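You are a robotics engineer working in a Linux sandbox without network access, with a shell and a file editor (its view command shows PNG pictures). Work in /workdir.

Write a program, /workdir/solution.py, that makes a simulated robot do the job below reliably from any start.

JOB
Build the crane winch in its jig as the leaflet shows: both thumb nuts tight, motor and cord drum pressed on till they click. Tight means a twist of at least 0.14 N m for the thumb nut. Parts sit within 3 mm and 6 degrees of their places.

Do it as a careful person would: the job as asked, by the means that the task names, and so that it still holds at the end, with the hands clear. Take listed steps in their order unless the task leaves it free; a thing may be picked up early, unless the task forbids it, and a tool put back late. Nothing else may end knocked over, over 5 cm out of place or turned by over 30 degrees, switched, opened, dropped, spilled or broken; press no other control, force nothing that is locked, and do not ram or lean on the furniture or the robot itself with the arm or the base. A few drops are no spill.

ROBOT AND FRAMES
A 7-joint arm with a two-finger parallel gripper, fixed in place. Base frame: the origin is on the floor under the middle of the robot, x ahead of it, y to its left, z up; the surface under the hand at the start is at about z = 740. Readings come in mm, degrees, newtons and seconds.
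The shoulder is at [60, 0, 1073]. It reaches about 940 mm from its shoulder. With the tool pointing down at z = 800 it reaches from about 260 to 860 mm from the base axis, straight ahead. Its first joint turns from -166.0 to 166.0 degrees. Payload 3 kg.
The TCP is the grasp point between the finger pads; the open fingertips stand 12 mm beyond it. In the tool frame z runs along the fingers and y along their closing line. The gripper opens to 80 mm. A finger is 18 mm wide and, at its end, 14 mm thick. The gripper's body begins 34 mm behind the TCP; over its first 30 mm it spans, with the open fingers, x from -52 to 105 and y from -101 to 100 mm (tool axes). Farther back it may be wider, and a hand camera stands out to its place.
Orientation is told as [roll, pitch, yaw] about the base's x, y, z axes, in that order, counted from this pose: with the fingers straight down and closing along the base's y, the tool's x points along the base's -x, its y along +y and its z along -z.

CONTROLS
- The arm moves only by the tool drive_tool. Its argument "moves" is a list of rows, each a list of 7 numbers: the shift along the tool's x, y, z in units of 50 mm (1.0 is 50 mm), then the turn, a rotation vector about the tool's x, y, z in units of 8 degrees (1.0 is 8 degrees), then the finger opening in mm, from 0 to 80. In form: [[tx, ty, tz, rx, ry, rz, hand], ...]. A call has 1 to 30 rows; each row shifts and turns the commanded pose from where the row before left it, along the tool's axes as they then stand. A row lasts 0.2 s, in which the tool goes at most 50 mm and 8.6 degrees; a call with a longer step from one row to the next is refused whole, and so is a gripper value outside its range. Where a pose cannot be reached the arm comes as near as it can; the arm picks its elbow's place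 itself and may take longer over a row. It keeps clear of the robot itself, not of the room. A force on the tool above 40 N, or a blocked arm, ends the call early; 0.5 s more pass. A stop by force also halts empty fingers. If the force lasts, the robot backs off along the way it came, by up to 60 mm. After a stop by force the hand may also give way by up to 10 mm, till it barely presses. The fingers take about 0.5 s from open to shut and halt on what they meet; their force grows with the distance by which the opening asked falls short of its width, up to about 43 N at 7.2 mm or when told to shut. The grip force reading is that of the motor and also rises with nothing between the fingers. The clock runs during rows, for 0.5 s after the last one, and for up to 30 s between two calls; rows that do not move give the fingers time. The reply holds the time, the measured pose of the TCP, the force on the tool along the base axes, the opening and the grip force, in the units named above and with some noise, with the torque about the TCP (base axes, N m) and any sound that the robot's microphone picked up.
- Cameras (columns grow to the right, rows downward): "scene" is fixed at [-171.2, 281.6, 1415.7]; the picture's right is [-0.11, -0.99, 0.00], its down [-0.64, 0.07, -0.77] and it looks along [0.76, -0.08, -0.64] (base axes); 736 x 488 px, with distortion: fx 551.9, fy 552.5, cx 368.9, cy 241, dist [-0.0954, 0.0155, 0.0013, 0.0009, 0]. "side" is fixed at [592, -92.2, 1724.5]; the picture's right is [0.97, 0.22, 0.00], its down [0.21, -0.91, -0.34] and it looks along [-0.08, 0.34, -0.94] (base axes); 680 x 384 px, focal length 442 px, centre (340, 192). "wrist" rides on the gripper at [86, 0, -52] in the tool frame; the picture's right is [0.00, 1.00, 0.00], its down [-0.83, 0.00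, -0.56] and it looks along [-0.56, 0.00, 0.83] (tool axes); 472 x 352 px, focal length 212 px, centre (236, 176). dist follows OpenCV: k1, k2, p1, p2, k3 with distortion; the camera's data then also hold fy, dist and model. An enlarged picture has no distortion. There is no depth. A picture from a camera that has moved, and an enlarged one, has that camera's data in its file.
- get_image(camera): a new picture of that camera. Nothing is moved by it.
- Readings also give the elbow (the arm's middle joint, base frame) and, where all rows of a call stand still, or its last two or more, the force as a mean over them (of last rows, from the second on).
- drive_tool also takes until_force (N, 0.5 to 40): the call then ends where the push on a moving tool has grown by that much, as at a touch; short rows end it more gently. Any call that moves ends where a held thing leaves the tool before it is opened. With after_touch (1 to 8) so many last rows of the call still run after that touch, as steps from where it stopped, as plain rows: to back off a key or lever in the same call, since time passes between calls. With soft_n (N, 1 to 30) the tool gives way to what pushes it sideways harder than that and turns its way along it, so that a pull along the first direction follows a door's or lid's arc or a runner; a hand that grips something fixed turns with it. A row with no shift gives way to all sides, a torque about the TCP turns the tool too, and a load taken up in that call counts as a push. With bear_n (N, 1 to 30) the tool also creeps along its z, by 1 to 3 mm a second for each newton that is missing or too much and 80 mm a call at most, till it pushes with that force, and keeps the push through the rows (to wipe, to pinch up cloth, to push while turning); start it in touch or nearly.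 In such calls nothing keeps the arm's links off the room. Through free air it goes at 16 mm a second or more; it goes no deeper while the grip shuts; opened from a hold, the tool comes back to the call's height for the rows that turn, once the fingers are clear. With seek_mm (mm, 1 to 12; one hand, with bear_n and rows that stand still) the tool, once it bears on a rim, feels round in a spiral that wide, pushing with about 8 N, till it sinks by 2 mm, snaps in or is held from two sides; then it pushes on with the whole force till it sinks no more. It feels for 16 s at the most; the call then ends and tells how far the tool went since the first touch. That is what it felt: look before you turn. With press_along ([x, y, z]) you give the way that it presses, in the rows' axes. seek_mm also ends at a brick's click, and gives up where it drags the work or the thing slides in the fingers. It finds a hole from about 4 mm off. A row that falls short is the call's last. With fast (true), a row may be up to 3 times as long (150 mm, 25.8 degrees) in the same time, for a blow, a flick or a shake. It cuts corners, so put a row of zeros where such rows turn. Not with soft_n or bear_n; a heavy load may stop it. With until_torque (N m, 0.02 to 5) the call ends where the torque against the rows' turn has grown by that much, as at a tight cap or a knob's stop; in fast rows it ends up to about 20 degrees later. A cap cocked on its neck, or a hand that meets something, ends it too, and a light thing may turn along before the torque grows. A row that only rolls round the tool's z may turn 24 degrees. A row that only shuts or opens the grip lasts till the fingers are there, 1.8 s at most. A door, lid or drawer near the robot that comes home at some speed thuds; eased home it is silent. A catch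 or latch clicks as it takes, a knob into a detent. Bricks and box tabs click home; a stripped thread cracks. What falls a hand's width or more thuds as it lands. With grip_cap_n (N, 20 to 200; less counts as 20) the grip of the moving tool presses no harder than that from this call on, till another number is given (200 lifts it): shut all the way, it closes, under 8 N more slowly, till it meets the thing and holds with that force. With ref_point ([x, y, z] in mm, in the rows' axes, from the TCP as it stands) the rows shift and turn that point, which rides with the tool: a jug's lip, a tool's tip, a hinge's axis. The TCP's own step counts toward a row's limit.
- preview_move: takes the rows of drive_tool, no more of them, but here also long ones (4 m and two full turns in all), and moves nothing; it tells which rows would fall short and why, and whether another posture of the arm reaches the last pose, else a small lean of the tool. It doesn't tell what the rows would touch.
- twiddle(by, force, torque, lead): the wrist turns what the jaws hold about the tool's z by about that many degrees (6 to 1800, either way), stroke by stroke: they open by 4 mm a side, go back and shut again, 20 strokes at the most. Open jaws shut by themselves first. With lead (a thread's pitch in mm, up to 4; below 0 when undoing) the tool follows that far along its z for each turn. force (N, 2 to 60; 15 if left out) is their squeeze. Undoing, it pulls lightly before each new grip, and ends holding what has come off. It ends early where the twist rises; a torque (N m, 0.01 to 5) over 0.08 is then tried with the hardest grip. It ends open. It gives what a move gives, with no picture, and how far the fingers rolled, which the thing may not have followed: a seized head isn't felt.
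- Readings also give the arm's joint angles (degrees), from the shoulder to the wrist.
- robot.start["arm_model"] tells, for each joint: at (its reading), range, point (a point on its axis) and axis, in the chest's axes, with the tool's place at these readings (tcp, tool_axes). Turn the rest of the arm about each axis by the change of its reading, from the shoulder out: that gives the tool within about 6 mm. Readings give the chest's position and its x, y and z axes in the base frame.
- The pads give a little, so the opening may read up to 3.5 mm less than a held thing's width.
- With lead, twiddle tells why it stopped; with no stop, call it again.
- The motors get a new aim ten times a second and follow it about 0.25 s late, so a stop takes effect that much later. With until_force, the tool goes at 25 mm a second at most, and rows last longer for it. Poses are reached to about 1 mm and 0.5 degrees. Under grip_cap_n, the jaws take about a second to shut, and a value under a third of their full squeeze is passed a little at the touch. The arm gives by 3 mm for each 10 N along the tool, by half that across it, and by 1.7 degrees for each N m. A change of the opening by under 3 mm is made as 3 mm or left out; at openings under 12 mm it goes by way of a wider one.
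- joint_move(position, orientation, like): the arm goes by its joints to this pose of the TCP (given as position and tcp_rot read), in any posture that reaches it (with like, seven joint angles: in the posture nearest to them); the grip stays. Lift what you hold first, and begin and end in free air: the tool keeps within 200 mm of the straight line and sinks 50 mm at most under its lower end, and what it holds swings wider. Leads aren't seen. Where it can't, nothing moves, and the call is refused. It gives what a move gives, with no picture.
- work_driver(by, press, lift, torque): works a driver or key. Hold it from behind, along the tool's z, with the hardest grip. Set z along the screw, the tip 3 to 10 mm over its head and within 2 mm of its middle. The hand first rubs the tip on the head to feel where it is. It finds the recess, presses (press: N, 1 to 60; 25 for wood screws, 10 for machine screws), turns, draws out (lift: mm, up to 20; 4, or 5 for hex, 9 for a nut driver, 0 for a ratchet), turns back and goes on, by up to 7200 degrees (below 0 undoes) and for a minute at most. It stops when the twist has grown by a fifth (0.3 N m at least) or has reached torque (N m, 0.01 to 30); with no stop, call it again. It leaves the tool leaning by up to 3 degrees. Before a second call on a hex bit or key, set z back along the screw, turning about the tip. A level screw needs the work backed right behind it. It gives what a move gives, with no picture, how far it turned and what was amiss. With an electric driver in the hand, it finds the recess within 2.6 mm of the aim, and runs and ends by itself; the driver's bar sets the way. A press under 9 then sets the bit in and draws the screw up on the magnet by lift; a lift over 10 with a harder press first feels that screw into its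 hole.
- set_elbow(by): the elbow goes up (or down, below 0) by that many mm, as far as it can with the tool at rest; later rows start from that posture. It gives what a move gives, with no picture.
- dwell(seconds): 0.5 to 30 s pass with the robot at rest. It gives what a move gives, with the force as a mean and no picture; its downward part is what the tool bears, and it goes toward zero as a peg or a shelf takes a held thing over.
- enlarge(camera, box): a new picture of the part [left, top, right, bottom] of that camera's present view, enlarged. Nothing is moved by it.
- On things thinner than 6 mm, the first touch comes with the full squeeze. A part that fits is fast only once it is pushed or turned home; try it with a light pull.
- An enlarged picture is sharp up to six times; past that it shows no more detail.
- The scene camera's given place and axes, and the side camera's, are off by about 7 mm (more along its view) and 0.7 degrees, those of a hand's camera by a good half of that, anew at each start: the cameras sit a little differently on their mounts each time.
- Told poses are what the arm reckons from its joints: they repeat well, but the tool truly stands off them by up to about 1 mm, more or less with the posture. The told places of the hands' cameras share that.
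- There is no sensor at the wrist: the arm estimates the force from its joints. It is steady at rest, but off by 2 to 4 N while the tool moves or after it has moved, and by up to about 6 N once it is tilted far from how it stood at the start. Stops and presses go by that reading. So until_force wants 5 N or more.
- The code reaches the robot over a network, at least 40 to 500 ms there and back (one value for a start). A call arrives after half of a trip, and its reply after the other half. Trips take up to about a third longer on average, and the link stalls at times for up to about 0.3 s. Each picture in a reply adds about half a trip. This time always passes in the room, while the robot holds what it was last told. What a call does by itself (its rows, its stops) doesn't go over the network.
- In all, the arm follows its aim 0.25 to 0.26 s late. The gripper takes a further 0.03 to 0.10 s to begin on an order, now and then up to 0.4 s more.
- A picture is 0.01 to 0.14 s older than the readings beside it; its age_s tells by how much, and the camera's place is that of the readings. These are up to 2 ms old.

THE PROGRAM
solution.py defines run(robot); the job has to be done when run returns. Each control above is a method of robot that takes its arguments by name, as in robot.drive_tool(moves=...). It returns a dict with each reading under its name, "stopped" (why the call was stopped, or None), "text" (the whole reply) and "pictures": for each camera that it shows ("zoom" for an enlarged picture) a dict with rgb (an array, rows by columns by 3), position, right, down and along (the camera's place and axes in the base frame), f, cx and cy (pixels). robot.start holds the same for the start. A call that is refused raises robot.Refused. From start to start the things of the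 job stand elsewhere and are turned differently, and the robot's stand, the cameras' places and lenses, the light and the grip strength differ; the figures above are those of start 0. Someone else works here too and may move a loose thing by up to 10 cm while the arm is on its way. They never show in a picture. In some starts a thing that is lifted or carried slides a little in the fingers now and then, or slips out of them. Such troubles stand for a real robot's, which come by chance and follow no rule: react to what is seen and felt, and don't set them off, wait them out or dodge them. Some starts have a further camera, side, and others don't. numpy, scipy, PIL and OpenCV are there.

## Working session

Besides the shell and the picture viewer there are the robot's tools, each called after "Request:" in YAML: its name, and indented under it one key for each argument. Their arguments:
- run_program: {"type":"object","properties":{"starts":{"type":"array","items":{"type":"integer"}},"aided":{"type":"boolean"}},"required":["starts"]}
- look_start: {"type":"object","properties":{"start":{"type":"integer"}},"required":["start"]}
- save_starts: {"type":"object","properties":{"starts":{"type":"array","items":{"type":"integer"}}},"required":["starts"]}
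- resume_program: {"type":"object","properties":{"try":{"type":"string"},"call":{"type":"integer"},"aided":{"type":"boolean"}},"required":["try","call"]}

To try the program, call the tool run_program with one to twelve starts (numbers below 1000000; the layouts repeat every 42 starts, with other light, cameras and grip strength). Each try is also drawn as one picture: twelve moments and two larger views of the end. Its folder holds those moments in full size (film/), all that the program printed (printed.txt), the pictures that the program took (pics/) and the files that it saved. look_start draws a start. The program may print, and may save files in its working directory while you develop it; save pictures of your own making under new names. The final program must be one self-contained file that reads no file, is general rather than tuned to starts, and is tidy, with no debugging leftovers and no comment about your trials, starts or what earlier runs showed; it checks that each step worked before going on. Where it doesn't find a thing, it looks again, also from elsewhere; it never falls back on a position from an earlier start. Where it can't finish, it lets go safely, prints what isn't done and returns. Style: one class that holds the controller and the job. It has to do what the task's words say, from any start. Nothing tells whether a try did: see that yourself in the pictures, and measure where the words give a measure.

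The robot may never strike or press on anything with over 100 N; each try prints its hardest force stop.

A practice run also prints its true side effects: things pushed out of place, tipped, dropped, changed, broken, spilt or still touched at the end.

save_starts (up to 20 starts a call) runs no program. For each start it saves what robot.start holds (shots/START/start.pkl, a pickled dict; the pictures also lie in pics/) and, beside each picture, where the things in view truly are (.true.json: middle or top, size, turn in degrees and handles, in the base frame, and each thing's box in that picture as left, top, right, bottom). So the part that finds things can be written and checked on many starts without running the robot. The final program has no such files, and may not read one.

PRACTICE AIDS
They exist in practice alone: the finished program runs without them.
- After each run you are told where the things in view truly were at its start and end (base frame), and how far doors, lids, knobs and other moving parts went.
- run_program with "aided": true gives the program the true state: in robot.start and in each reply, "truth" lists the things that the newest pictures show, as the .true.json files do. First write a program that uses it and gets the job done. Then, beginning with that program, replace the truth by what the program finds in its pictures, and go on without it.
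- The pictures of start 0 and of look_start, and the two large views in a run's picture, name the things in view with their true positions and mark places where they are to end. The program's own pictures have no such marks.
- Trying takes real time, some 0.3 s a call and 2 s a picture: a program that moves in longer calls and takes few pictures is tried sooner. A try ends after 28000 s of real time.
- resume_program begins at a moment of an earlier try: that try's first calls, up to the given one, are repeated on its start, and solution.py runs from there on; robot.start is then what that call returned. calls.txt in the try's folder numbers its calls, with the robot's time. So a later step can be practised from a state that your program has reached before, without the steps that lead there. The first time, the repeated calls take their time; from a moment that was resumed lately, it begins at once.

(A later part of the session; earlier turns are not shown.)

```bash
cd /workdir; cat src/e_survey.py
```

```text
    # ------------------------------------------------------------------ finding things

    def overview(self, x, y=-215, yaw=90):
        """A wide picture from high over the near side of the mat."""
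        view = self.floor @ frame(x, y, 270, yaw) @ lean(8)
        while self.strain(view) > 1 and y < -100:
            y += 20
            view = self.floor @ frame(x, y, 270, yaw) @ lean(8)
        self.travel(view)
        return self.picture()

    def find_jig(self):
        """Finds the mat in the scene picture, then the jig on it; the jig gives the floor's frame."""
        scene = self.develop(self.robot.start["pictures"]["scene"])._replace(width=None)
        rows, columns = np.nonzero(self.mat_in(self.chart(scene, self.labels(scene), self.floor, 10, 300)))
        middle = frame(10 * columns.mean() - 1500, 10 * rows.mean() - 1500) if len(rows) else frame(600)
        for aside in (0, 25, -25, 50, -50, 80, -80):
            heading = self.azimuth(middle) + aside
            self.floor = frame(*SHOULDER[:2], TABLE, heading) @ frame(570, yaw=-90)
            picture = self.overview(0, -190)
            for _, pose in self.spots("jig", picture):
                if abs(wrap(yaw_of(pose) - yaw_of(self.floor))) > 90:
                    pose = pose @ frame(yaw=180)
                motion, support = self.fit([(SHAPES["jig"], pose)], [picture], (6, 6, 0, 0, 0, 3), pose)
                if support > 0.5:
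                    self.floor = self.pose["jig"] = motion @ pose
                    return
        raise RuntimeError("the jig was not found")

    def find_leaflet(self, pictures):
        """Finds the line at which the leaflet stands on the mat, and notes its leaning face."""
        charts = [self.chart(picture, self.labels(picture), self.floor) for picture in pictures]
        mat = np.any([self.mat_in(chart) for chart in charts], axis=0)
        paper = np.any([chart == list(COLOURS).index("grey") for chart in charts], axis=0) & ~mat
        rows, columns = np.nonzero(mat[:-3] & paper[3:])
        x, y = 2.0 * columns - 500, 2.0 * rows - 497
        lines = product(np.linspace(-0.4, 0.4, 81), range(70, 290, 2))
        slope, start = max(lines, key=lambda line: (np.abs(y - line[0] * x - line[1]) < 3).sum())
        x = np.arange(-400, 400, 10)
        behind = np.clip((slope * x + start + 520) / 2, 0, 499).astype(int)
        x = x[~cv2.erode(np.uint8(mat), np.ones((5, 9)))[behind, (x + 500) // 2].astype(bool)]
        face = [(a, slope * a + start + z * LEAFLET_SLOPE, z) for a in x for z in range(0, 280, 10)]
        self.leaflet = apply(self.floor, np.reshape(face, (-1, 3)))

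    def take_stock(self, pictures):
        """Notes the rough places of the loose things that the pictures show, and returns their names."""
        seen = []
        for name in LOOKS:
            if name in ("jig", self.held, *self.built):
                continue
            blanked = [n for n in self.pose if n in ("jig", "tray", *self.on_tray, *self.built) and name != "tray"]
            spots = sorted((s for p in pictures for s in self.spots(name, p, blanked)), key=lambda s: -s[0])
            if name == NUTS[1] and NUTS[0] in seen:
                spots = [s for s in spots if norm(s[1][:2, 3] - self.pose[NUTS[0]][:2, 3]) > 18]
            if spots and spots[0][0] > 1.4:
                self.note(name, spots[0][1])
                seen.append(name)
        return seen

    def note(self, name, pose):
        if name == "tray" and abs(wrap(yaw_of(pose) - yaw_of(self.floor))) > 90:
            pose = pose @ frame(yaw=180)
        self.pose[name] = pose
        if name == "tray":
            self.pose.update({part: pose @ TRAY_SLOTS[part] for part in self.on_tray})

    def calibrate(self):
        """Feels the jig's height, then works out from views of it how the camera sits on its mount."""
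        self.opening = 20
        self.travel(self.floor @ frame(0, 0, 45, 90))
        self.drive(self.floor @ frame(0, 0, 28, 90), step=6)
        if not self.touch(self.floor @ frame(0, 0, 12, 90), step=1):
            raise RuntimeError("the jig was not felt where it was seen")
        level = self.hand[2, 3] - 22
        self.opening = 80
        self.drive(raised(self.aim, 40), rest=0)
        sights = []
        for yaw, pitch in ((0, 15), (45, 0), (90, 10), (135, 0), (180, 15)):
            self.travel(self.floor @ frame(yaw=yaw) @ frame(10 + 2 * pitch, 0, 115) @ lean(pitch))
            picture = self.picture(self.points_of("jig"))
            motion, support = self.fit([(SHAPES["jig"], self.floor)], [picture], (6, 6, 5, 0.6, 0.6, 1), self.floor)
            if support > 0.5:
                sights.append((picture.camera, motion @ self.floor))
        if len(sights) < 3:
            raise RuntimeError("the jig could not be measured")
        marks = np.array(list(product((-80, 80), (-80, 80), (10,))))

        def misses(v):
            jig = frame(v[6], v[7], level, v[8])
            gaps = [apply(camera @ twist(v) @ inv(camera) @ seen, marks) - apply(jig, marks) for camera, seen in sights]
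            return np.r_[np.ravel(gaps), v[:3] / 10, v[3:6]]

        v = least_squares(misses, np.r_[np.zeros(6), self.floor[:2, 3], yaw_of(self.floor)], loss="soft_l1").x
        self.mount_error = twist(v)
        self.floor = self.pose["jig"] = frame(v[6], v[7], level, v[8])

    def survey(self):
        self.find_jig()
        pictures = [self.overview(x) for x in (-170, 190)]
        self.find_leaflet(pictures)
        self.calibrate()
        self.find_leaflet(pictures)
        self.take_stock(pictures)

    def search(self, name):
        """Looks for a thing by its colour, first about its noted place. Tells whether it was seen."""
        wanted = "tray" if name in self.on_tray else name
        views = [(-170, -215), (190, -215), (0, -215), (-280, -120), (280, -120), (0, -330)]
        if wanted in self.pose:
            views.insert(0, apply(inv(self.floor), self.pose[wanted][:3, 3])[:2] - (0, 110))
        self.opening = 80
        return any(wanted in self.take_stock([self.overview(x, min(y, -100))]) for x, y in views)

    # ------------------------------------------------------------------ finding a part in any attitude

    def look_at(self, points, pitch, shunned=()):
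        """A picture of the points, with about that pitch and with a yaw well away from the shunned ones."""
        self.unwind()
        options = []
        for yaw, leaning in product(range(0, 360, 20), (0, 15, 30, 40)):
            hand = frame(*points.mean(0), yaw) @ lean(leaning) @ frame(*-apply(MOUNT, (0, 0, 250)))
            alike = sum(max(100 - abs(wrap(yaw - other)), 0) / 10 for other in shunned)
            options.append((abs(leaning - pitch) / 8 + alike, hand, 80))
        cost, *choice = self.cheapest(options, 25)
        if cost < 100:
            self.opening = 80
            self.travel(choice[0])
        return self.picture(points)

    @staticmethod
    def shrunk(picture, point, grain):
        """The picture with so many pixels to the mm at that point; teeth and ribs melt into plain rims."""
        k = min(grain * norm(picture.camera[:3, 3] - point) / picture.f, 1)
        image = cv2.resize(cv2.GaussianBlur(picture.image, (0, 0), 0.7 / k), None, fx=k, fy=k)
        return picture._replace(f=picture.f * k, centre=(picture.centre + 0.5) * k - 0.5, image=image)

    def clues(self, name, picture):
        """Maps of what speaks for a lost part: the edges that no known thing explains, and its colour."""
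        maps = np.array(self.edge_maps(picture.image))
        uv, normal, _, _ = self.edges(picture, self.scenery(self.pose, shapes=TOOTHLESS), [], np.eye(4))
        for at, along, way in zip(uv, normal[:, ::-1] * (3, -3), octant(normal)):
            for k in (way - 1, way, way + 1):
                cv2.line(maps[k % 8], np.int32(np.rint(at + along)), np.int32(np.rint(at - along)), 0.15, 2)
        colour = np.float32(self.labels(picture) == list(COLOURS).index(PAINT.get(name, "grey")))
        return [cv2.GaussianBlur(m, (0, 0), 1.2) - 0.25 for m in maps] + [0.3 * (colour - cv2.blur(colour, (70, 70)))]

    def streaks(self, picture):
        """The map of what speaks for a lost shaft: the thin pale streaks that no known thing explains."""
        rise = cv2.morphologyEx(picture.image[..., 2], cv2.MORPH_TOPHAT, np.ones((8, 8)))
        known = self.scenery(self.pose, ["case"], TOOTHLESS)
        for at in self.edges(picture, known, self.scenery(["case"]), np.eye(4))[0]:
            cv2.circle(rise, np.int32(np.rint(at)), 3, 9, -1)
        for x in STUDS:
            ends = self.project(picture, apply(self.pose["case"], [(x, 0, 33), (x, 0, 46)]))
            cv2.line(rise, *np.int32(np.rint(ends)), 9, 11)
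        return [0.87 * rise ** 2 / (rise ** 2 + 300)]

    def probes(self, name, picture, pose, others):
        """Where a part at this pose bears on the maps: the map, the pixel from the part's middle, and the weight."""
        middle = self.project(picture, apply(pose, [MIDDLES[name]]))
        if name not in SHAFTS:
            uv, normal, _, _ = self.edges(picture, [(TOOTHLESS[name], pose)], others, pose)
            uv, count = uv - middle, len(uv)
            return np.r_[octant(normal), [8] * count], np.r_[uv, 0.7 * uv], np.ones(2 * count) / (count + 15)
        half, eye = MIDDLES[name][2], picture.camera[:3, 3]
        along = np.r_[np.arange(1 - half, half), np.outer((-1, 1), np.arange(2, 14) + half).ravel()]
        points = apply(raised(pose, 1), np.outer(along + half, (0, 0, 1)))
        for shape, at in others:
            seen = ~hidden(shape, apply(inv(at), eye), apply(inv(at), points), -0.3)
            along, points = along[seen], points[seen]
        inside = np.abs(along) < half
        return 0 * along, self.project(picture, points) - middle, np.where(inside, 1, -half / 16) / (inside.sum() + 8)

    def match(self, name, views, poses, shifts, others=()):
        """Moves each pose by the shift that suits the clues best. Returns (score, pose), the best first."""
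        twins = [apply(self.pose[other], MIDDLES[name]) for other in self.pose if SHAPES[other] == SHAPES[name]]
        occupants, occupied, found = KDTree(np.vstack([self.leaflet, *twins])[:, :2]), {}, []
        for pose in poses:
            places = apply(pose, MIDDLES[name]) + shifts
            key = tuple(places[0].round(1))
            if key not in occupied:
                occupied[key] = occupants.query(places[:, :2])[0] < 7
            sunk = shifts[:, 2] + apply(pose, CLOUDS[name])[:, 2].min() < self.floor[2, 3] - 3
            scores = 0.0075 * pose[2, 2] * (name not in REVERSIBLE) - 1.0 * (sunk | occupied[key])
            for picture, maps in views:
                layer, uv, weight = self.probes(name, picture, pose, others)
                at = np.rint(np.clip(self.project(picture, places), 0, picture.image.shape[1::-1]) + 200).astype(int)
                pixels, back = np.unique(at @ (1, maps.shape[2]), return_inverse=True)
                probes = (np.c_[layer, np.rint(uv[:, ::-1])] @ maps.strides // maps.itemsize).astype(int)
                scores += (maps.take(pixels[:, None] + probes, mode="clip") @ weight)[back] / len(views)
            found.append((scores.max(), frame(*shifts[scores.argmax()]) @ pose))
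        return sorted(found, key=lambda f: -f[0])

    def recognise(self, name, pictures, point, reach, height):
        """Tries a part in all attitudes in a block about the point; where it has a height, refines the best."""
        grain, centred = 0.75 if name in PLATES else 1.5, frame(*-MIDDLES[name])
        views = [(p, np.pad(self.streaks(p) if name in SHAFTS else self.clues(name, p), ((0,), (200,), (200,))))
                 for p in (self.shrunk(picture, point, grain) for picture in pictures)]
        found = self.match(name, views, [frame(*point) @ attitude @ centred for attitude in attitudes(name)],
                           grid(reach, height, 2 / grain))
        others = self.scenery(self.near(point), shapes=TOOTHLESS)
        for count, tries, angle in ((20, 0, 0), (8, 12, 4), (4, 12, 2)) if height else ():
            turns = [np.zeros(3), *self.random.normal(0, angle * grain, (tries, 3))]
            poses = [pose @ inv(centred) @ twist([0, 0, 0, *turn]) @ centred
                     for _, pose in found[:count] for turn in turns]
            found = self.match(name, views, poses, grid(4 - angle / 2, 6 - angle, 1 / grain), others)
        return found

    def standing(self, name, pictures, point):
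        """A standing shaft mirrors what is round it and makes no streak, so it is sought by its edges."""
        seat, slot = self.seat(name), self.pose["tray"] @ TRAY_SLOTS[name]
        stands = [(seat, 1, pictures), (raised(seat, 8.6), 2, pictures), (slot, 1, pictures)]
        if not self.solid([np.r_[point[:2], self.floor[2, 3] + 3]]):
            stands.append((frame(*point[:2], self.floor[2, 3]), 4, [p._replace(image=2 * p.image) for p in pictures]))
        for pose, slack, views in stands:
            if norm(pose[:2, 3] - point[:2]) < 30:
                motion, support = self.fit([(SHAPES[name], pose)], views, (slack, slack, 0.7, 1.5, 1.5, 0), pose,
                                           self.scenery(self.near(point)))
                if support > 0.48:
                    yield support, motion @ pose

    def bedded(self, middle):
        """The middle of a lying shaft, set on the surface that is just under it."""
        for point in middle - np.outer(np.arange(-1, 4, 0.2), (0, 0, 1)):
            if point[2] < self.floor[2, 3] or self.solid([point]):
                return point + (0, 0, 2.1)
        return middle

    def dot_seen(self, picture, motor):
        """Above zero where the motor's red dot is seen in its place, below zero where it is missing there."""
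        dot = apply(motor, [MOTOR_DOT])
        ray = picture.camera[:3, 3] - dot[0]
        dot_colour, bare_colour = (np.log(cv2.getRectSubPix(picture.image, (5, 5), tuple(uv)).mean((0, 1)) + 4)
                                   for uv in self.project(picture, np.r_[dot, dot - 8 * motor[:3, 2]]))
        return max(-motor[:3, 1] @ ray / norm(ray) - 0.15, 0) * ((dot_colour - bare_colour) @ (1, -1, 0) - 0.25)

    def inspect(self, name, point, again=2):
        """Views a spot from three sides, anew if the part lies aside. Returns how clearly it is seen, and its pose."""
        size, points = np.ptp(CLOUDS[name], axis=0).max(), self.obstacles()
        around = points[norm(points[:, :2] - point[:2], axis=1) < 35, 2]
        height = min(around.max(initial=self.floor[2, 3]) - self.floor[2, 3] + min(size, 40), 84) / 2
        point = np.r_[point[:2], self.floor[2, 3] + height]
        pictures, yaws = [], []
        for _ in range(3):
            pictures.append(self.look_at(point + grid(1, 1, 1) * (size / 2 + 10, size / 2 + 10, height), 0, yaws))
            yaws.append(yaw_of(self.hand))
        score, pose = self.recognise(name, pictures, point, 16, height)[0]
        if name in SHAFTS:
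            score, pose = max([(score, pose), *self.standing(name, pictures, point)], key=lambda found: found[0])
        else:
            pictures = [self.shrunk(picture, point, 2.2) for picture in pictures]
            motion, support = self.fit([(TOOTHLESS[name], pose)], pictures, np.repeat((0.7, 90 / size), 3),
                                       pose @ frame(*MIDDLES[name]), self.scenery(self.near(point)))
            score, pose = score + support / 2, motion @ pose
        middle = apply(pose, MIDDLES[name])
        if again and score > 0.4 and norm((middle - point)[:2]) > 12:
            return self.inspect(name, middle, again - 1)
        if name == "motor":
            pose = max(pose, pose @ frame(yaw=180), key=lambda motor: sum(self.dot_seen(p, motor) for p in pictures))
        tilt, heading = tilt_of(pose), frame(yaw=np.degrees(np.arctan2(pose[1, 2], pose[0, 2])))
        spin = frame(yaw=yaw_of(inv(heading @ lean(tilt)) @ pose) * (name in KEYED))
        if name in REVERSIBLE and tilt > 90:
            tilt, heading = 180 - tilt, heading @ frame(yaw=180)
        if abs(wrap(4 * tilt)) / 4 < max((280 if name in SHAFTS else 150) / size, 1.5):
            tilt = 90 * round(tilt / 90)
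        if name in SHAFTS and tilt == 90:
            middle = self.bedded(middle)
        return score, frame(*middle) @ heading @ lean(tilt) @ spin @ frame(*-MIDDLES[name])

    def comb(self, name):
        """Combs the mat for a part that may lie in any attitude, beginning where it was last."""
        self.astray.add(name)
        self.on_tray = [part for part in self.on_tray if part != name]
        last = apply(self.pose.pop(name, self.floor), MIDDLES[name])
        cells = [apply(self.floor, (x, y, 15)) for x in range(-325, 326, 130) for y in (-200, -70, 60, 170)]
        cells = [np.r_[last[:2], cells[0][2]], *sorted(cells, key=lambda cell: norm(cell - last))]
        reach = 60 + 0.4 * np.ptp(CLOUDS[name], axis=0).max()
        least = 0.05 if name in PLATES else 0.45 if name in SHAFTS else 0.17
        best, inspected = self.inspect(name, last), [last]
        for count, (pitch, cell) in enumerate(product((30, 15), cells)):
            if best[0] > max(0.54 - 0.02 * count, 0.44) or (best[0] > 0.44 and norm(best[1][:2, 3] - last[:2]) < 5):
                break
            picture = self.look_at(cell + grid(reach, 0, reach), pitch, [yaw_of(self.hand)] * (pitch < 30))
            guesses, allowed = self.recognise(name, [picture], cell, 68, 0), len(inspected) + 2
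            for score, pose in guesses[:40]:
                point = apply(pose, MIDDLES[name])
                fresh = all(norm((point - other)[:2]) > 12 for other in inspected)
                likely = score > least and norm((point - SHOULDER)[:2]) > 200
                if fresh and likely and best[0] < 0.54 and len(inspected) < allowed:
                    best = max(best, self.inspect(name, point), key=lambda found: found[0])
                    inspected.append(point)
        if best[0] < (0.44 if name in SHAFTS else 0.36):
            raise LookupError(f"the {name} was not found")
        self.pose[name] = best[1]
        if name != "case" and self.entered(name, best[1]):
            self.pose[name] = raised(self.seat(name), best[1][2, 3] - self.seat(name)[2, 3])
```

```bash
cd /workdir; cat src/f_handle.py
```

```text
    # ------------------------------------------------------------------ choosing a grip

    def seat(self, name):
        return self.pose["jig" if name == "case" else "case"] @ SEATS[name][0]

    def cheapest(self, options, comfort, name=None):
        """Of the options (cost, hand, opening, ...) the one that costs least with strain and crowding added."""
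        wrist = self.wrist(self.hand)
        options = [(cost + self.strain(hand) + self.strain(raised(hand, 40)) / 2 + abs(self.wrist(hand) - wrist) / 300,
                    hand, *more) for cost, hand, *more in options]
        best, points = (np.inf,), self.obstacles(name)
        for cost, hand, opening, *more in sorted(options, key=lambda option: option[0]):
            if cost >= best[0]:
                break
            gap = self.clearance(hand, opening, points)
            cost += (max(comfort - gap, 0) / 4) ** 2 + 100 * max(min(comfort / 3, 1.5) - gap, 0)
            if cost < best[0] and not self.blocked(hand, opening, name):
                best = (cost, hand, opening, *more)
        return best

    def choose_seating(self, name, in_hand, width):
        """The cost and the part's pose for the best way to seat a part that is held so."""
        seat, options = self.seat(name), []
        if tilt_of(in_hand) < (70 if name in SLENDER else 42):
            for yaw in (0,) if name in KEYED else ANY_YAW:
                pose = seat if name in KEYED else seat @ frame(yaw=yaw + yaw_of(in_hand))
                options.append((0.5 * np.cos(np.radians(yaw)) ** 2, pose @ inv(in_hand), width + 6, pose))
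        best = self.cheapest(options, 5, name)
        return best[0], best[-1]

    @staticmethod
    def righting(name, in_hand, flat=False):
        """The pitched hand that sets a held part on a table at the origin, as upright or flat as there is room for."""
        load, slant = apply(in_hand, CLOUDS[name]), np.degrees(np.arctan2(-in_hand[0, 2], in_hand[2, 2]))
        for pitch in np.linspace(np.clip(slant - flat * np.copysign(90, slant), -45, 66), 0, 30):
            lowest = apply(lean(pitch), np.r_[load, [(-9, 0, -12), (9, 0, -12)]])[:, 2].min()
            if apply(lean(pitch), CORNERS)[:, 2].min() > lowest + 3:
                break
        return frame(*-apply(lean(pitch), load).mean(0)[:2], -lowest) @ lean(pitch)

    def upright_grips(self, name):
        """Grips for a part that stands upright, as (cost, the part's pose, the hand's pose, width)."""
        for grip in GRIPS[name]:
            for yaw, pitch in product(grip.yaws, (0, 10, -10, 20, 30, 40)):
                hold = frame(grip.x, 0, grip.z + 9 * abs(np.sin(np.radians(pitch))), yaw) @ lean(pitch) @ frame(z=12)
                cost = grip.cost + 1.5 * bool(pitch) + (pitch / 20) ** 2
                yield cost, self.pose[name], self.pose[name] @ hold, grip.width

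    @staticmethod
    def reaching(depth, pitch):
        """The pitched hand whose pads take the origin and reach so far below it."""
        slope = np.sin(np.radians(pitch))
        return frame(z=9 * abs(slope) * (1 - abs(slope)) - depth) @ lean(pitch) @ frame(-9 * slope, 0, 12)

    def tumbled_grips(self, name):
        """The same as upright_grips, for a part in any attitude."""
        ends = [self.pose[name]] + [self.pose[name] @ frame(*2 * MIDDLES[name]) @ lean(180)] * (name in REVERSIBLE)
        for pose, grip in product(ends, TUMBLED_GRIPS[name]):
            for point in (pose @ frame(grip.x, 0, grip.z, yaw) for yaw in grip.yaws):
                slant, roll = np.degrees(np.arctan2(point[2, 0], point[2, 2])), abs(point[2, 1])
                pitches = {*PITCH_RANGE, -12, 0, 15, 30, np.clip(-slant, *PITCH_RANGE)} if roll < 0.35 else ()
                for pitch, depth in product(pitches, (12, 8, 5.5, 3, 1.7)):
                    hand = point @ lean(slant) @ self.reaching(depth, pitch)
                    if not self.blocked(hand, grip.width + 5, name, 5):
                        cost = 16 + grip.cost - depth / 2 + 20 * roll + (pitch / 30) ** 2 + ((pitch + slant) / 40) ** 2
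                        yield cost, pose, hand, grip.width

    def choose_grip(self, name):
        """The hand's pose, its opening and the width held, for the best grip on a resting part."""
        kinds = [(self.upright_grips, 0, (16, 9))] * int(tilt_of(self.pose[name]) < 1)
        for grips, lift, plays in kinds + [(self.tumbled_grips, 2.5, (12, 5))]:
            options, seatings = [], {}
            for cost, pose, hand, width in grips(name):
                in_hand = inv(hand) @ pose
                if distance(PALM, apply(in_hand, CLOUDS[name])) < 3:
                    continue
                key = (width, *np.round(in_hand[:3, 0 if name in KEYED else 2:], 1).ravel())
                if key not in seatings:
                    left = tilt_of(self.righting(name, in_hand) @ in_hand)
                    via_table = 60 + left / 2 + 20 * (left > 3 and name in SHAFTS) if lift else np.inf
                    seatings[key] = min(self.choose_seating(name, in_hand, width)[0], via_table)
                options += [(cost + seatings[key] + extra, raised(hand, lift), width + play, width, hand, pose)
                            for extra, play in enumerate(plays)]
            cost, *choice = self.cheapest(options, 10, name)
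            if cost < (250 if lift else 100):
                _, opening, width, hand, self.pose[name] = choice
                return hand, opening, width
        self.fish_out(name)
        raise RuntimeError(f"the {name} lies where it cannot be gripped well")

    def fish_out(self, name):
        """Takes hold of a part however it comes, so that it can be set down in the open."""
        middle, options = apply(self.pose[name], MIDDLES[name]), []
        for yaw, pitch, aside in product(ANY_YAW, (*PITCH_RANGE, 0, 25), np.linspace(-21, 21, 61)):
            for depth in (7, 3, 1.7):
                hand = frame(*middle, yaw_of(self.floor) + yaw) @ frame(aside) @ self.reaching(depth, pitch)
                cloud = apply(inv(hand), self.points_of(name))
                across = cloud[(np.abs(cloud[:, 0]) < 9) & (cloud[:, 2] > -12), 1]
                share = len(across) / len(cloud)
                if share < 0.25 or np.ptp(across) > 70 or distance(PALM, cloud) < 3:
                    break
                hand, opening = hand @ frame(y=(across.min() + across.max()) / 2), np.ptp(across) + 5
                if not self.blocked(hand, opening, name, opening):
                    cost = opening / 4 + abs(aside) / 2 - 2 * depth - 30 * share + (pitch / 12) ** 2
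                    options.append((cost, raised(hand, 2.5), opening))
                    break
        cost, *choice = self.cheapest(options, 1.8, name)
        if cost < 70:
            hand, self.opening = choice
            self.travel(raised(hand, 40))
            self.drive(raised(hand, 15), step=8)
            self.settle(hand[:3, 3], np.zeros(3), 0.4)
            if self.reach_down(name, raised(self.aim, -17.5)):
                self.pinch(name)
            # A shaft that does not turn flat between the pads is wedged, and would take the case along.
            if self.opening == 0 and self.width > 1.5 and not (name in SHAFTS and 7 < self.width < 30):
                self.take(name, inv(self.hand) @ self.pose[name])

    # ------------------------------------------------------------------ picking up and putting down

    def locate(self, name, slack):
        """Measures an upright thing that rests within some mm of its noted place."""
        if name in self.on_tray and slack > 2:
            group, pose = ["tray", *self.on_tray], self.pose["tray"]
            picture = self.picture(self.points_of("tray"))
            motion, support = self.fit(self.scenery(group), [picture], (slack, slack, 0.7, 0, 0, slack / 2), pose)
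            if support < 0.3:
                raise RuntimeError("the tray is not where it was")
            self.note("tray", motion @ pose)
        if name in self.on_tray or name in self.astray:
            slack = 1
        pose, fits = self.pose[name], []
        picture = self.picture(self.points_of(name))
        others = self.scenery(["tray", *self.on_tray] if name in self.on_tray else self.built, but=[name])
        for turn in (0, 180) if name in PLATES and slack > 2 else (0,):
            start = pose @ frame(yaw=turn)
            spread = (slack, slack, 0.4 if name in SHAFTS else 1, 0, 0, 2 * slack if name in KEYED else 5)
            motion, support = self.fit([(SHAPES[name], start)], [picture], spread, start, others)
            fits.append((support, motion @ start))
        support, pose = max(fits, key=lambda f: f[0])
        if support > 0.3:
            self.pose[name] = pose
        elif name not in self.astray:
            raise RuntimeError(f"the {name} is not where it was")

    def approach(self, name):
        """Brings the open hand over a part and measures it there. Returns the hand's pose and the width to hold."""
        for count in range(4):
            grasp, self.opening, width = self.choose_grip(name)
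            above = raised(grasp, self.points_of(name)[:, 2].max() + 40 - grasp[2, 3])
            if count and (np.abs(untwist(inv(above) @ self.hand)) < 12).all():
                break
            self.travel(above)
            if tilt_of(self.pose[name]) > 1:
                break
            self.locate(name, 5)
        return grasp, width

    def pick(self, name):
        """Closes the fingers on a part where it rests."""
        grasp, width = self.approach(name)
        hold = inv(self.pose[name]) @ grasp
        self.drive(raised(grasp, 20), step=15, rest=0)
        if not self.reach_down(name, grasp):
            raise RuntimeError(f"the fingers met something beside the {name}")
        if tilt_of(self.pose[name]) < 1:
            self.locate(name, 1)
            self.settle((self.pose[name] @ hold)[:3, 3], np.zeros(3), 0.9)
        self.pinch(name)
        if not max(width - 4, 1.5) < self.width < width + 4:
            raise RuntimeError(f"the fingers missed the {name}")
        centring = frame(y=-(inv(self.hand) @ self.pose[name] @ hold)[1, 3])
        self.take(name, centring @ inv(self.hand) @ self.pose[name])
        if name in SHAFTS and 1 < tilt_of(self.pose[name]) % 90 < 89:
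            raise RuntimeError(f"the {name} lies askew in the fingers")

    def reach_down(self, name, grasp):
        """Lowers the open fingers, feeling their way where a shaft lies in a gap. Tells whether they got down."""
        self.touch(grasp, force=10, step=4)
        if self.hand[2, 3] > grasp[2, 3] + 2.5 and name in SHAFTS and tilt_of(self.pose[name]) > 1:
            self.feel_about()
        return self.hand[2, 3] < grasp[2, 3] + 2.5

    def pinch(self, name):
        """Shuts the fingers; for a lying shaft their tips first feel for what it lies on."""
        deeper = raised(self.aim, -2.2)
        if name in SHAFTS and tilt_of(self.pose[name]) > 1 and self.blocked(deeper, self.opening, name):
            self.touch(deeper, step=0.6)
        self.set_fingers(0)

    def take(self, name, in_hand):
        self.held, self.grip_width, self.clicked = name, self.width, False
        self.taken = self.in_hand = in_hand
        self.on_tray = [part for part in self.on_tray if part != name]
        self.astray.add(name)

    def holds(self):
        return self.width > self.grip_width - 2.2

    def check_hold(self, picture):
        """Measures how the part lies in the fingers."""
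        best, taken = 0.0, self.taken
        for poor, handicap, sunk, spread in HOLDS:
            if best < poor:
                pose = picture.hand @ taken @ frame(z=-sunk)
                pivot = picture.hand @ taken @ frame(*inv(taken)[:3, 3], -yaw_of(taken))
                motion, support = self.fit([(SHAPES[self.held], pose)], [picture], spread, pivot)
                if support > max(best + handicap, 0.35):
                    best, self.in_hand = support - handicap, inv(picture.hand) @ motion @ pose
                    self.taken = self.in_hand if handicap else taken

    def withdraw(self):
        """Lets go, and takes the hand up and away."""
        if self.held:
            self.pose[self.held], self.held = self.hand @ self.in_hand, None
        if self.opening == 0:
            self.set_fingers(self.width + 9)
        self.drive(raised(self.aim, 45), step=15)

    def put_down(self):
        """Stands the held part on a free spot of the mat. If a shaft cannot be stood, lays it for a better grip."""
        points, options = self.obstacles(), []
        room = np.ptp(CLOUDS[self.held], axis=0).max() / 2 + 50
        spots = [apply(self.floor, (x, y, 0)) for x in range(-280, 281, 35) for y in range(-150, 71, 30)]
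        spots.sort(key=lambda spot: max(room - norm((points - spot)[:, :2], axis=1).min(), 0)
                   + abs(norm((spot - SHOULDER)[:2]) - 520) / 15 + norm(spot - self.hand[:3, 3]) / 30)
        flat = self.held in SHAFTS and tilt_of(self.righting(self.held, self.in_hand) @ self.in_hand) > 3
        setting = raised(self.righting(self.held, self.in_hand, flat), 3)
        for (rank, spot), yaw in product(enumerate(spots[:4]), ANY_YAW):
            hand = frame(*spot, yaw) @ setting
            load = hand @ self.in_hand
            cost = rank / 3 + max(30 - distance(SHAPES[self.held], apply(inv(load), points)), 0)
            if flat:
                heading = np.degrees(np.arctan2(load[1, 2], load[0, 2]))
                regrips = [[(0, frame(*spot, heading + error + end) @ frame(-10, 0, 20) @ lean(PITCH_RANGE[0]), 16)
                            for end in (0, 180)] for error in (-15, 15)]
                cost += sum(min(self.cheapest(ends, 20)[0], 30) for ends in regrips)
            options.append((cost, hand, self.width + 9))
        cost, *choice = self.cheapest(options, 15)
        self.drive(raised(self.aim, 25), step=8, rest=0)
        if cost < np.inf and self.travel(raised(choice[0], 25)):
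            for force in (6, 9, 12):
                if self.hand[2, 3] > choice[0][2, 3] + 2:
                    self.touch(raised(choice[0], -15), force=force, step=2)
```

```bash
cd /workdir; cat src/g_seat.py src/h_job.py src/z_run.py; cat dev/mk.sh dev/whole.py dev/x2.py dev/t1.py dev/off.py dev/sum.sh
```

```text
    # ------------------------------------------------------------------ setting in place

    def sight(self, name):
        """Measures both the held part and what takes it."""
        base = [part for part in ("case", "bridge") if part in self.built] or ["jig"]
        mouth = raised(self.seat(name), SEATS[name][1] - 8)[:3, 3]
        wide = self.picture(self.points_of(base[0]))
        near = self.picture(np.vstack([apply(self.hand @ self.in_hand, CLOUDS[name]), mouth]))
        self.check_hold(near)
        held = (SHAPES[name], near.hand @ self.in_hand)
        others = [held, *self.scenery(self.built, but=base)]
        # The bridge in the hand hides nearly all of the case.
        spread = np.array([0.8, 0.8, 0.6, 0.1, 0.1, 0.5]) / (3 if name == "bridge" else 1)
        motion, support = self.fit(self.scenery(base), [near, wide], spread, self.pose[base[0]], others)
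        if support > 0.3:
            for part in self.built or base:
                self.pose[part] = motion @ self.pose[part]
        return near

    def axle_lean(self, name, picture):
        """How far the top of the shaft that takes this part stands aside of its foot."""
        axle = AXLES[name]
        foot, top = self.seat(axle), (0, 0, SHAPES[axle][-1].z1)
        others = [(SHAPES[name], picture.hand @ self.in_hand), *self.scenery(self.built, but=[axle])]
        motion, support = self.fit([(SHAPES[axle], foot)], [picture], (0.15, 0.15, 0, 1, 1, 0), foot, others)
        return (apply(motion @ foot, top) - apply(foot, top))[:2] * (support > 0.5)

    def gap(self, name):
        """How far the held part is above its seat."""
        return (inv(self.seat(name)) @ self.hand @ self.in_hand)[2, 3]

    def feel_about(self):
        """Presses on what has stopped the hand and feels round for the way down."""
        down = [float(v) for v in -self.hand[2, :3] * TOOL_AXES[:3]]
        self.run_rows([self.row(np.zeros(6))] * 3, self.aim, bear_n=9, seek_mm=2.5, press_along=down)
        self.aim = self.hand

    def entered(self, name, pose):
        """Tells whether a part at this pose is in its hole or on its pin."""
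        off = inv(self.seat(name)) @ pose
        return (norm(apply(off, MIDDLES[name])[:2] - MIDDLES[name][:2]) < 2.5 and -4 < off[2, 3] < SEATS[name][1] - 1.3
                and tilt_of(off) < (2 if name in PLATES else 10) and (name not in KEYED or abs(yaw_of(off)) < 6))

    def lower(self, name, aside):
        """Lowers the held part by touch, first where it stands, then toward its seat. Tells whether it went in."""
        _, entry, rest = SEATS[name]
        if self.gap(name) > entry - 4:
            self.touch(raised(self.aim, entry - 5 - self.gap(name)), step=1.2)
        if self.gap(name) > entry - 2.5 and name not in NUTS:
            return False
        home = frame(*-aside, -self.gap(name) - 4) @ self.aim
        for force in (6, 9, 12):
            self.touch(raised(home, self.aim[2, 3] - home[2, 3] - 2), home, force=force, step=2.5)
            if self.gap(name) > rest and name not in SHAFTS:
                self.check_hold(self.picture(apply(self.hand @ self.in_hand, CLOUDS[name])))
            if self.gap(name) < rest:
                break
        if self.gap(name) > rest and name == "bridge":
            self.feel_about()
        # A nut that has begun to take its thread would lift the whole case with it.
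        inside = self.gap(name) < (entry - 1.3 if name in NUTS else rest)
        return self.press_home(name) if name in PRESSED and (inside or self.clicked) else inside

    def press_home(self, name):
        """Presses the held part down. Tells whether it has clicked."""
        for force in (15, 22, 30):
            if not self.clicked:
                self.touch(raised(self.aim, -self.gap(name) - 14), force=force, step=1.5)
        return self.clicked

    def insert(self, name):
        """Takes the held part to its seat; where it catches on a rim, lifts it and tries a little aside."""
        if self.entered(name, self.pose[name]) and self.lower(name, np.zeros(2)):
            return
        self.drive(raised(self.aim, 25), step=5)
        cost, pose = self.choose_seating(name, raised(self.in_hand, -1.5), self.grip_width)
        if cost > 100:
            raise RuntimeError(f"the {name} has to be gripped anew")
        entry, turn = SEATS[name][1], inv(self.seat(name)) @ pose

        def over(height, aside=(0, 0)):
            return frame(*aside, height) @ self.seat(name) @ turn @ inv(self.in_hand)

        if not self.travel(over(entry + (38 if name in AXLES else 12))):
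            raise RuntimeError(f"the {name} was held up on its way")
        picture = self.sight(name)
        lean_aside = self.axle_lean(name, picture) if name in AXLES and name != "bridge" else np.zeros(2)
        for peck in PECKS:
            aside = lean_aside + apply(frame(yaw=yaw_of(self.aim)), (*peck, 0))[:2]
            if self.gap(name) < entry + 2:
                self.drive(raised(self.aim, entry + 6 - self.gap(name)), step=4, rest=0)
            self.drive(over(entry + 2.5, aside), step=6)
            self.sight(name)
            if norm(untwist(inv(over(0)) @ self.aim)[3:]) > 1 or not entry + 1 < self.gap(name) < entry + 5:
                self.drive(over(entry + 7, aside), over(entry + 2.5, aside), step=3)
            self.settle((frame(*aside) @ self.seat(name))[:3, 3], self.in_hand[:3, 3], 0.25)
            if self.lower(name, aside):
                return
        raise RuntimeError(f"the {name} does not go in")

    def check_seat(self, name):
        """Makes sure by a look that a part that was let go sits in its place."""
        pose, seat = self.pose[name], self.seat(name)
        pose[2, 3] = seat[2, 3]
        spread = (0.7, 0.7, 1.5, 0.7, 0.7, 0.7 if name in KEYED else 5)
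        picture = self.picture(self.points_of(name))
        motion, support = self.fit([(SHAPES[name], pose)], [picture], spread, pose, self.scenery(self.built, [name]))
        pose = motion @ pose
        if support < 0.4 or norm(pose[:3, 3] - seat[:3, 3]) > 3 or tilt_of(pose) > 5:
            raise RuntimeError(f"the {name} is not seen in its place")
        self.pose[name] = seat if name == "bridge" else pose

    # ------------------------------------------------------------------ the thumb nuts

    def roll(self, angle, step=23):
        """Rows that turn the hand clockwise, seen from above, and then rest."""
        count = int(np.ceil(abs(angle) / step))
        return [self.row(np.array([0, 0, 0, 0, 0, -angle / count]))] * count + [self.row(np.zeros(6))]

    def run_down(self, axis, strokes):
        """Spins a nut down its stud with a light grip on its top, so that the fingers pass over the socket."""
        start = axis @ frame(z=23.5, yaw=self.wrist(axis) + STROKE / 2)
        self.opening = 28
        self.travel(raised(start, 15))
        self.drive(start, step=5)
        self.settle(start[:3, 3], np.zeros(3), 0.6)
        for _ in range(strokes):
            start, rows = self.aim, []
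            for self.opening, angle in ((16, STROKE), (28, -STROKE)):
                rows += [self.row(np.zeros(6))] + self.roll(angle)
            if not self.run_rows(rows, start) or self.width < 24:
                return

    def nip_up(self, axis):
        """Turns a nut on with the hardest grip, in short strokes beside the socket. Tells whether it is tight."""
        start = min((axis @ frame(z=19, yaw=yaw + 15) for yaw in (0, 180)), key=lambda hand: abs(self.wrist(hand)))
        self.drive(raised(start, 4.5), start, step=5)
        stops = 0
        for torque in TWISTS:
            self.drive(start)
            self.set_fingers(0)
            if self.width < 16:
                raise RuntimeError("a thumb nut is not on its stud")
            stops += not self.run_rows(self.roll(30, 5), self.aim @ frame(yaw=-30), until_torque=torque)
            self.set_fingers(28)
            if stops == 2:
                return True
        return False

    def tighten(self, name):
        """Screws down a nut that sits on its stud, till it is tight."""
        axis = self.seat(name)
        axis[:2, 3] = self.pose[name][:2, 3]
        strokes = round((self.pose[name][2, 3] - axis[2, 3]) / PITCH * 360 / STROKE)
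        for strokes in (strokes, 3, 3, 6, 6):
            self.run_down(axis, strokes)
            if self.nip_up(axis):
                self.pose[name] = axis
                return self.withdraw()
        raise RuntimeError(f"the {name} does not get tight")

    # ------------------------------------------------------------------ the job

    def free_hand(self):
        """Sets down what the fingers still hold and withdraws."""
        if self.held and self.holds():
            with suppress(RuntimeError):
                self.put_down()
        self.withdraw()

    def mount(self, name):
        """Does one step of the leaflet. After a mishap it looks for the part and goes on from where that is."""
        for mishaps in range(16):
            self.unwind()
            unsure = mishaps or name not in self.pose
            if unsure and (name in self.astray or mishaps > 2 or not self.search(name)):
                self.comb(name)
            entered = name in self.astray and self.entered(name, self.pose[name])
            if entered and name not in NUTS and self.pose[name][2, 3] < self.seat(name)[2, 3] + 1.8:
                return
            try:
                if not (entered and name in NUTS):
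                    self.pick(name)
                    self.insert(name)
                    self.withdraw()
                if name in NUTS:
                    self.tighten(name)
                return self.check_seat(name)
            except RuntimeError as mishap:
                print(f"Trying again: {mishap}.")
                self.free_hand()
        raise LookupError(f"no way was found to mount the {name}")

    def review(self, names):
        """Makes sure, from several sides if need be, that parts have not left their places."""
        unseen, yaws = list(names), []
        for pitch in (0, 30, 15):
            self.look_at(self.points_of("case"), pitch, yaws)
            yaws.append(yaw_of(self.hand))
            for name in list(unseen):
                with suppress(RuntimeError):
                    self.check_seat(name)
                    unseen.remove(name)
            if not unseen:
                return
        self.built = [name for name in self.built if name not in unseen]
        raise LookupError(f"the {unseen[0]} has left its place")

    def build(self):
        try:
            self.survey()
            for name in SEATS:
                self.mount(name)
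                self.built.append(name)
                if name in REVIEWS:
                    self.review(REVIEWS[name])
        except (LookupError, RuntimeError, self.robot.Refused) as trouble:
            print(f"Stopped: {trouble}.")
            self.free_hand()
        missing = [name for name in SEATS if name not in self.built]
        print(f"Not done: {', '.join(missing)}." if missing else "The winch is built.")



def run(robot):
    WinchBuilder(robot).build()
#!/bin/bash
# usage: mk.sh exp.py  -> solution.py = sources + hooks + experiment ; mk.sh final -> sources only
cd /workdir
if [ "$1" = final ]; then cat src/[a-z]_*.py > solution.py; else cat src/[a-y]_*.py dev/hooks.py $1 > solution.py; fi
python -m pyflakes solution.py 2>/dev/null | grep -v 'redefinition\|imported but' ; python -m py_compile solution.py
def run(robot):
    make(robot).build()
def run(robot):
    quick_nuts()
    lab_drops(robot, [("case", "red gear", "green gear", "white gear"), ("bridge", "left nut", "right nut"), ("motor", "spacer", "drum")])
    make(robot).build()
exec(open('dev/off.py').read())
def LR(run,n):
    d=pickle.load(open(f'/workdir/runs/{run}/r{n:03d}.pkl','rb')); w=blank(); w.mount_error=d['mount']; w.floor=d['floor']; w.pose=d['pose']; w.leaflet=d['leaflet']; w.built=d['built']; w.on_tray=d['on_tray']
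    return w,d['name'],[Picture(*p)._replace(image=cv2.imdecode(p[3],1).astype('f4')) for p in d['pictures']],d['args'],d['out']
if __name__=='__main__':
    # peg height: overlay
    ims=[]
    for run,n in (('039_start102',347),('039_start132',148)):
        w,name,pics,args,out=LR(run,n)
        for p in pics:
            T=w.pose['tray']
            m,s=w.fit([(SHAPES['tray'],T)],[p],(1,1,.5,0,0,.5),T); T=m@T
            x=65
            im=cv2.resize(np.clip(p.image*2,0,255).astype('u1')[...,::-1],None,fx=4,fy=4,interpolation=cv2.INTER_CUBIC)
            for z in (6,12,16,20):
                a=np.linspace(0,6.3,16)
                for uv in w.project(p,apply(T,np.c_[x+2*np.cos(a),-20+2*np.sin(a),0*a+z])): cv2.circle(im,tuple(np.int32((uv+.5)*4)),1,(0,0,255) if z!=16 else (0,255,255),-1)
            c=np.int32(w.project(p,apply(T,[(x,-20,12)]))[0]*4); ims.append(cv2.getRectSubPix(im,(240,240),tuple(map(float,c)))[::-1,::-1])
    cv2.imwrite('dev/m1.png',np.hstack(ims))
    for run,tag in (('039_start126','grip354'),('039_start102','grip347'),('039_start96','motor'),('039_start85','motor')):
      w=LS(run,tag); w.held='motor'
      for real in (0,1):
        if real:
            for nme in NUTS: w.pose[nme]=w.seat(nme)
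        row=[]
        for side in (0,180):
            for t in (45,52,60,68,-45,-52,-60,-65):
                hand=frame(0,0,29,side)@lean(-t)@frame(-4,0,9*0+4)
                row.append(f'{t}:{min(w.choose_seating("motor",inv(hand),15)[0],999):.0f}')
            row.append('|')
        print(run,real,*row)
# offline harness
import sys,pickle,glob,json,time
sys.path.insert(0,'/workdir/dev')
from mont import mont
import os
src=''.join(open(f).read() for f in sorted(glob.glob('/workdir/src/[a-y]_*.py')))
if 'class WinchBuilder' not in src: src=src.replace('    # ------------------------------------------------------------------ pictures','class WinchBuilder:\n    #',1)
exec(compile(src,'winch','exec'))
def blank():
    w=WinchBuilder.__new__(WinchBuilder); w.mount_error=np.eye(4); w.pose={}; w.random=np.random.default_rng(0); w.width=80; w.held=None
    return w
def LP(w,run,n):
    f=glob.glob(f'/workdir/runs/{run}/v{n:03d}_*.pkl')[0]
    p,r=pickle.load(open(f,'rb')); w.width=r['width']; return w.develop(p)
def overlay(w,pic,body,others=(),k=1.5):
    im=cv2.resize(np.clip(pic.image,0,255).astype('u1')[...,::-1],None,fx=k,fy=k,interpolation=cv2.INTER_CUBIC)
    uv,n,_,_=w.edges(pic,body,others,np.eye(4))
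    if len(uv):
        off,cl=w.nearest_edges(pic.image,uv,n,1.5)
        for a,o,c in zip(uv,off,cl):
            cv2.circle(im,tuple(np.round(((a+.5)*k-.5)*16).astype(int)),13,(255,255,0) if abs(o)<1 and c>.4 else (255,0,255),-1,cv2.LINE_AA,4)
    return im[::-1,::-1].copy()
def truth(s):
    out={}
    for f in glob.glob(f'/workdir/shots/{s}/pics/*.true.json'):
        for t in json.load(open(f))['things']: out[(t['name'],tuple(t['centre']))]=t
    return list(out.values())
def LF(run,n):
    d=pickle.load(open(glob.glob(f'/workdir/runs/{run}*/f{n:03d}.pkl')[0],'rb'))
    mk=lambda L:[([globals()[x[0]](*x[1:]) for x in s],p) for s,p in L]
    d['body'],d['others']=mk(d['body']),mk(d['others'])
    d['pictures']=[Picture(*p)._replace(image=cv2.imdecode(p[3],1).astype('f4')) for p in d['pictures']]
    w=blank(); w.mount_error=d['mount']; w.floor=d['floor']
    return w,d
def refine(cases,make,P,spread,sd=0.4,quiet=False,show=None,hunt=True):
    """cases: list of (w,picture,pose,others); make(P)->shape; joint LSQ of P and each pose."""
    P=dict(P); P0=dict(P); keys=list(P); spread=np.maximum(spread,1e-4); n=len(keys)
    poses=[(w.fit([(make(P),T)],[p],spread,T,o)[0] if hunt else np.eye(4))@T for w,p,T,o in cases]
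    for reach in (4,3,3,2,2,1.5,1.5):
        A=np.diag(np.r_[[sd**-2.]*n,np.tile(spread**-2,len(cases))]); 
        g=np.r_[[(P0[k]-P[k])/sd**2 for k in keys],np.concatenate([-untwist(inv(c[2])@T)/spread**2 for c,T in zip(cases,poses)])]; qs=[]
        for i,((w,p,_,o),T) in enumerate(zip(cases,poses)):
            uv,nr,sl,sc=w.edges(p,[(make(P),T)],o,T); J=np.zeros((len(uv),len(g)))
            for j,k in enumerate(keys):
                u2=w.edges(p,[(make({**P,k:P[k]+1e-7}),T)],o,T)[0]
                if len(u2)==len(uv): J[:,j]=((u2-uv)*nr).sum(1)/1e-7
            J[:,n+6*i:n+6*i+6]=np.einsum('ni,nij->nj',nr,sl)
            off,cl=w.nearest_edges(p.image,uv,nr,reach); wt=cl/(1+(off/(.5*reach))**2)**2/1.0
            A+=(J.T*wt)@J; g+=(J.T*wt)@off; qs.append(round(float((cl*(abs(off)<1)).mean()),2))
        x=np.linalg.solve(A,g)
        for j,k in enumerate(keys): P[k]+=x[j]
        poses=[T@twist(x[n+6*i:n+6*i+6]) for i,T in enumerate(poses)]
    s=np.sqrt(np.diag(inv(A)))
    print(' '.join(f'{k}={P[k]:.2f}({s[j]:.2f})' for j,k in enumerate(keys)),'q',qs)
    if not quiet:
        for c,T in zip(cases,poses): print('    ',np.round(untwist(inv(c[0].floor)@T),2).tolist())
    if show is not None: show+= [overlay(w,p,[(make(P),T)],o,1) for (w,p,_,o),T in zip(cases,poses)]
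    return P
def case_of(run,n,fitted=True,i=0,pic=-1):
    w,d=LF(run,n); return (w,d['pictures'][pic],(d['motion'] if fitted else np.eye(4))@d['body'][i][1],d['others'])
def LS(run,tag):
    w=blank(); w.__dict__.update(pickle.load(open(glob.glob(f'/workdir/runs/{run}/state_{tag}.pkl')[0],'rb'))); w.joints=[0]*7; return w
def describe(w,name,h):
    P=inv(w.floor)@h
    return f'at {np.round(P[:3,3],1)} yaw {yaw_of(P):.0f} pitch {-np.degrees(np.arcsin(h[2,0])):.0f} roll {np.degrees(np.arcsin(h[2,1])):.0f} wrist {w.wrist(h):.0f} in-hand tilt {tilt_of(inv(h)@w.pose[name]):.0f}'
#!/bin/bash
# one-paragraph summary per run folder
for d in /workdir/runs/$1*/; do echo "== $(basename $d): $(tail -1 $d/calls.txt | cut -c1-14) | $(cat $d/printed.txt | cut -c1-150 | tail -1)"
python - $d <<'PY'
import sys,re
out=[];pecks=0;cur='';last=''
for l in open(sys.argv[1]+'log.txt'):
    l=l.strip()
    if l.startswith('#'):
        last=l.split()[0]
        if "'until_force': 6.0" in l and 'n' in l: pecks+=1
        if 'seek_mm' in l: out.append(f'seek({cur}){last}')
        if 'stopped' in l and 'as much as was asked' not in l and 'until_force' not in l and 'until_torque' not in l: out.append(f'STOP{last}:'+l[l.index('stopped'):][:70])
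        if 'out of reach' in l: out.append(f'reach{last}')
        m=re.search(r' g ([\d.]+)',l)
        if cur=='case' and m and float(m[1])>10 and not any(o.startswith('grip') for o in out): out.append('grip'+m[1])
    if l.startswith('>> mount'): cur=l[9:]
    if l.startswith('>> insert'): pecks=0
    if l.startswith('<< insert') and pecks>2: out.append(f'{l[3:]} x{pecks}')
    if l.startswith(('>> search','>> put_down','>> comb')): out.append(l[3:]+last)
    if l.startswith(('NIP','FOUND')): out.append(l)
    if l.startswith('PRINT Try'): out.append(l[20:]+last)
    if l.startswith('HEARD') and not(cur in('motor','drum') and 'snap' in l): out.append(l+last)
print("   ","; ".join(out).replace("stopped in row","row").replace("the held thing left the tool; the commanded pose is","LEFT")[:int(sys.argv[2]) if len(sys.argv)>2 else 900])
PY
done
```

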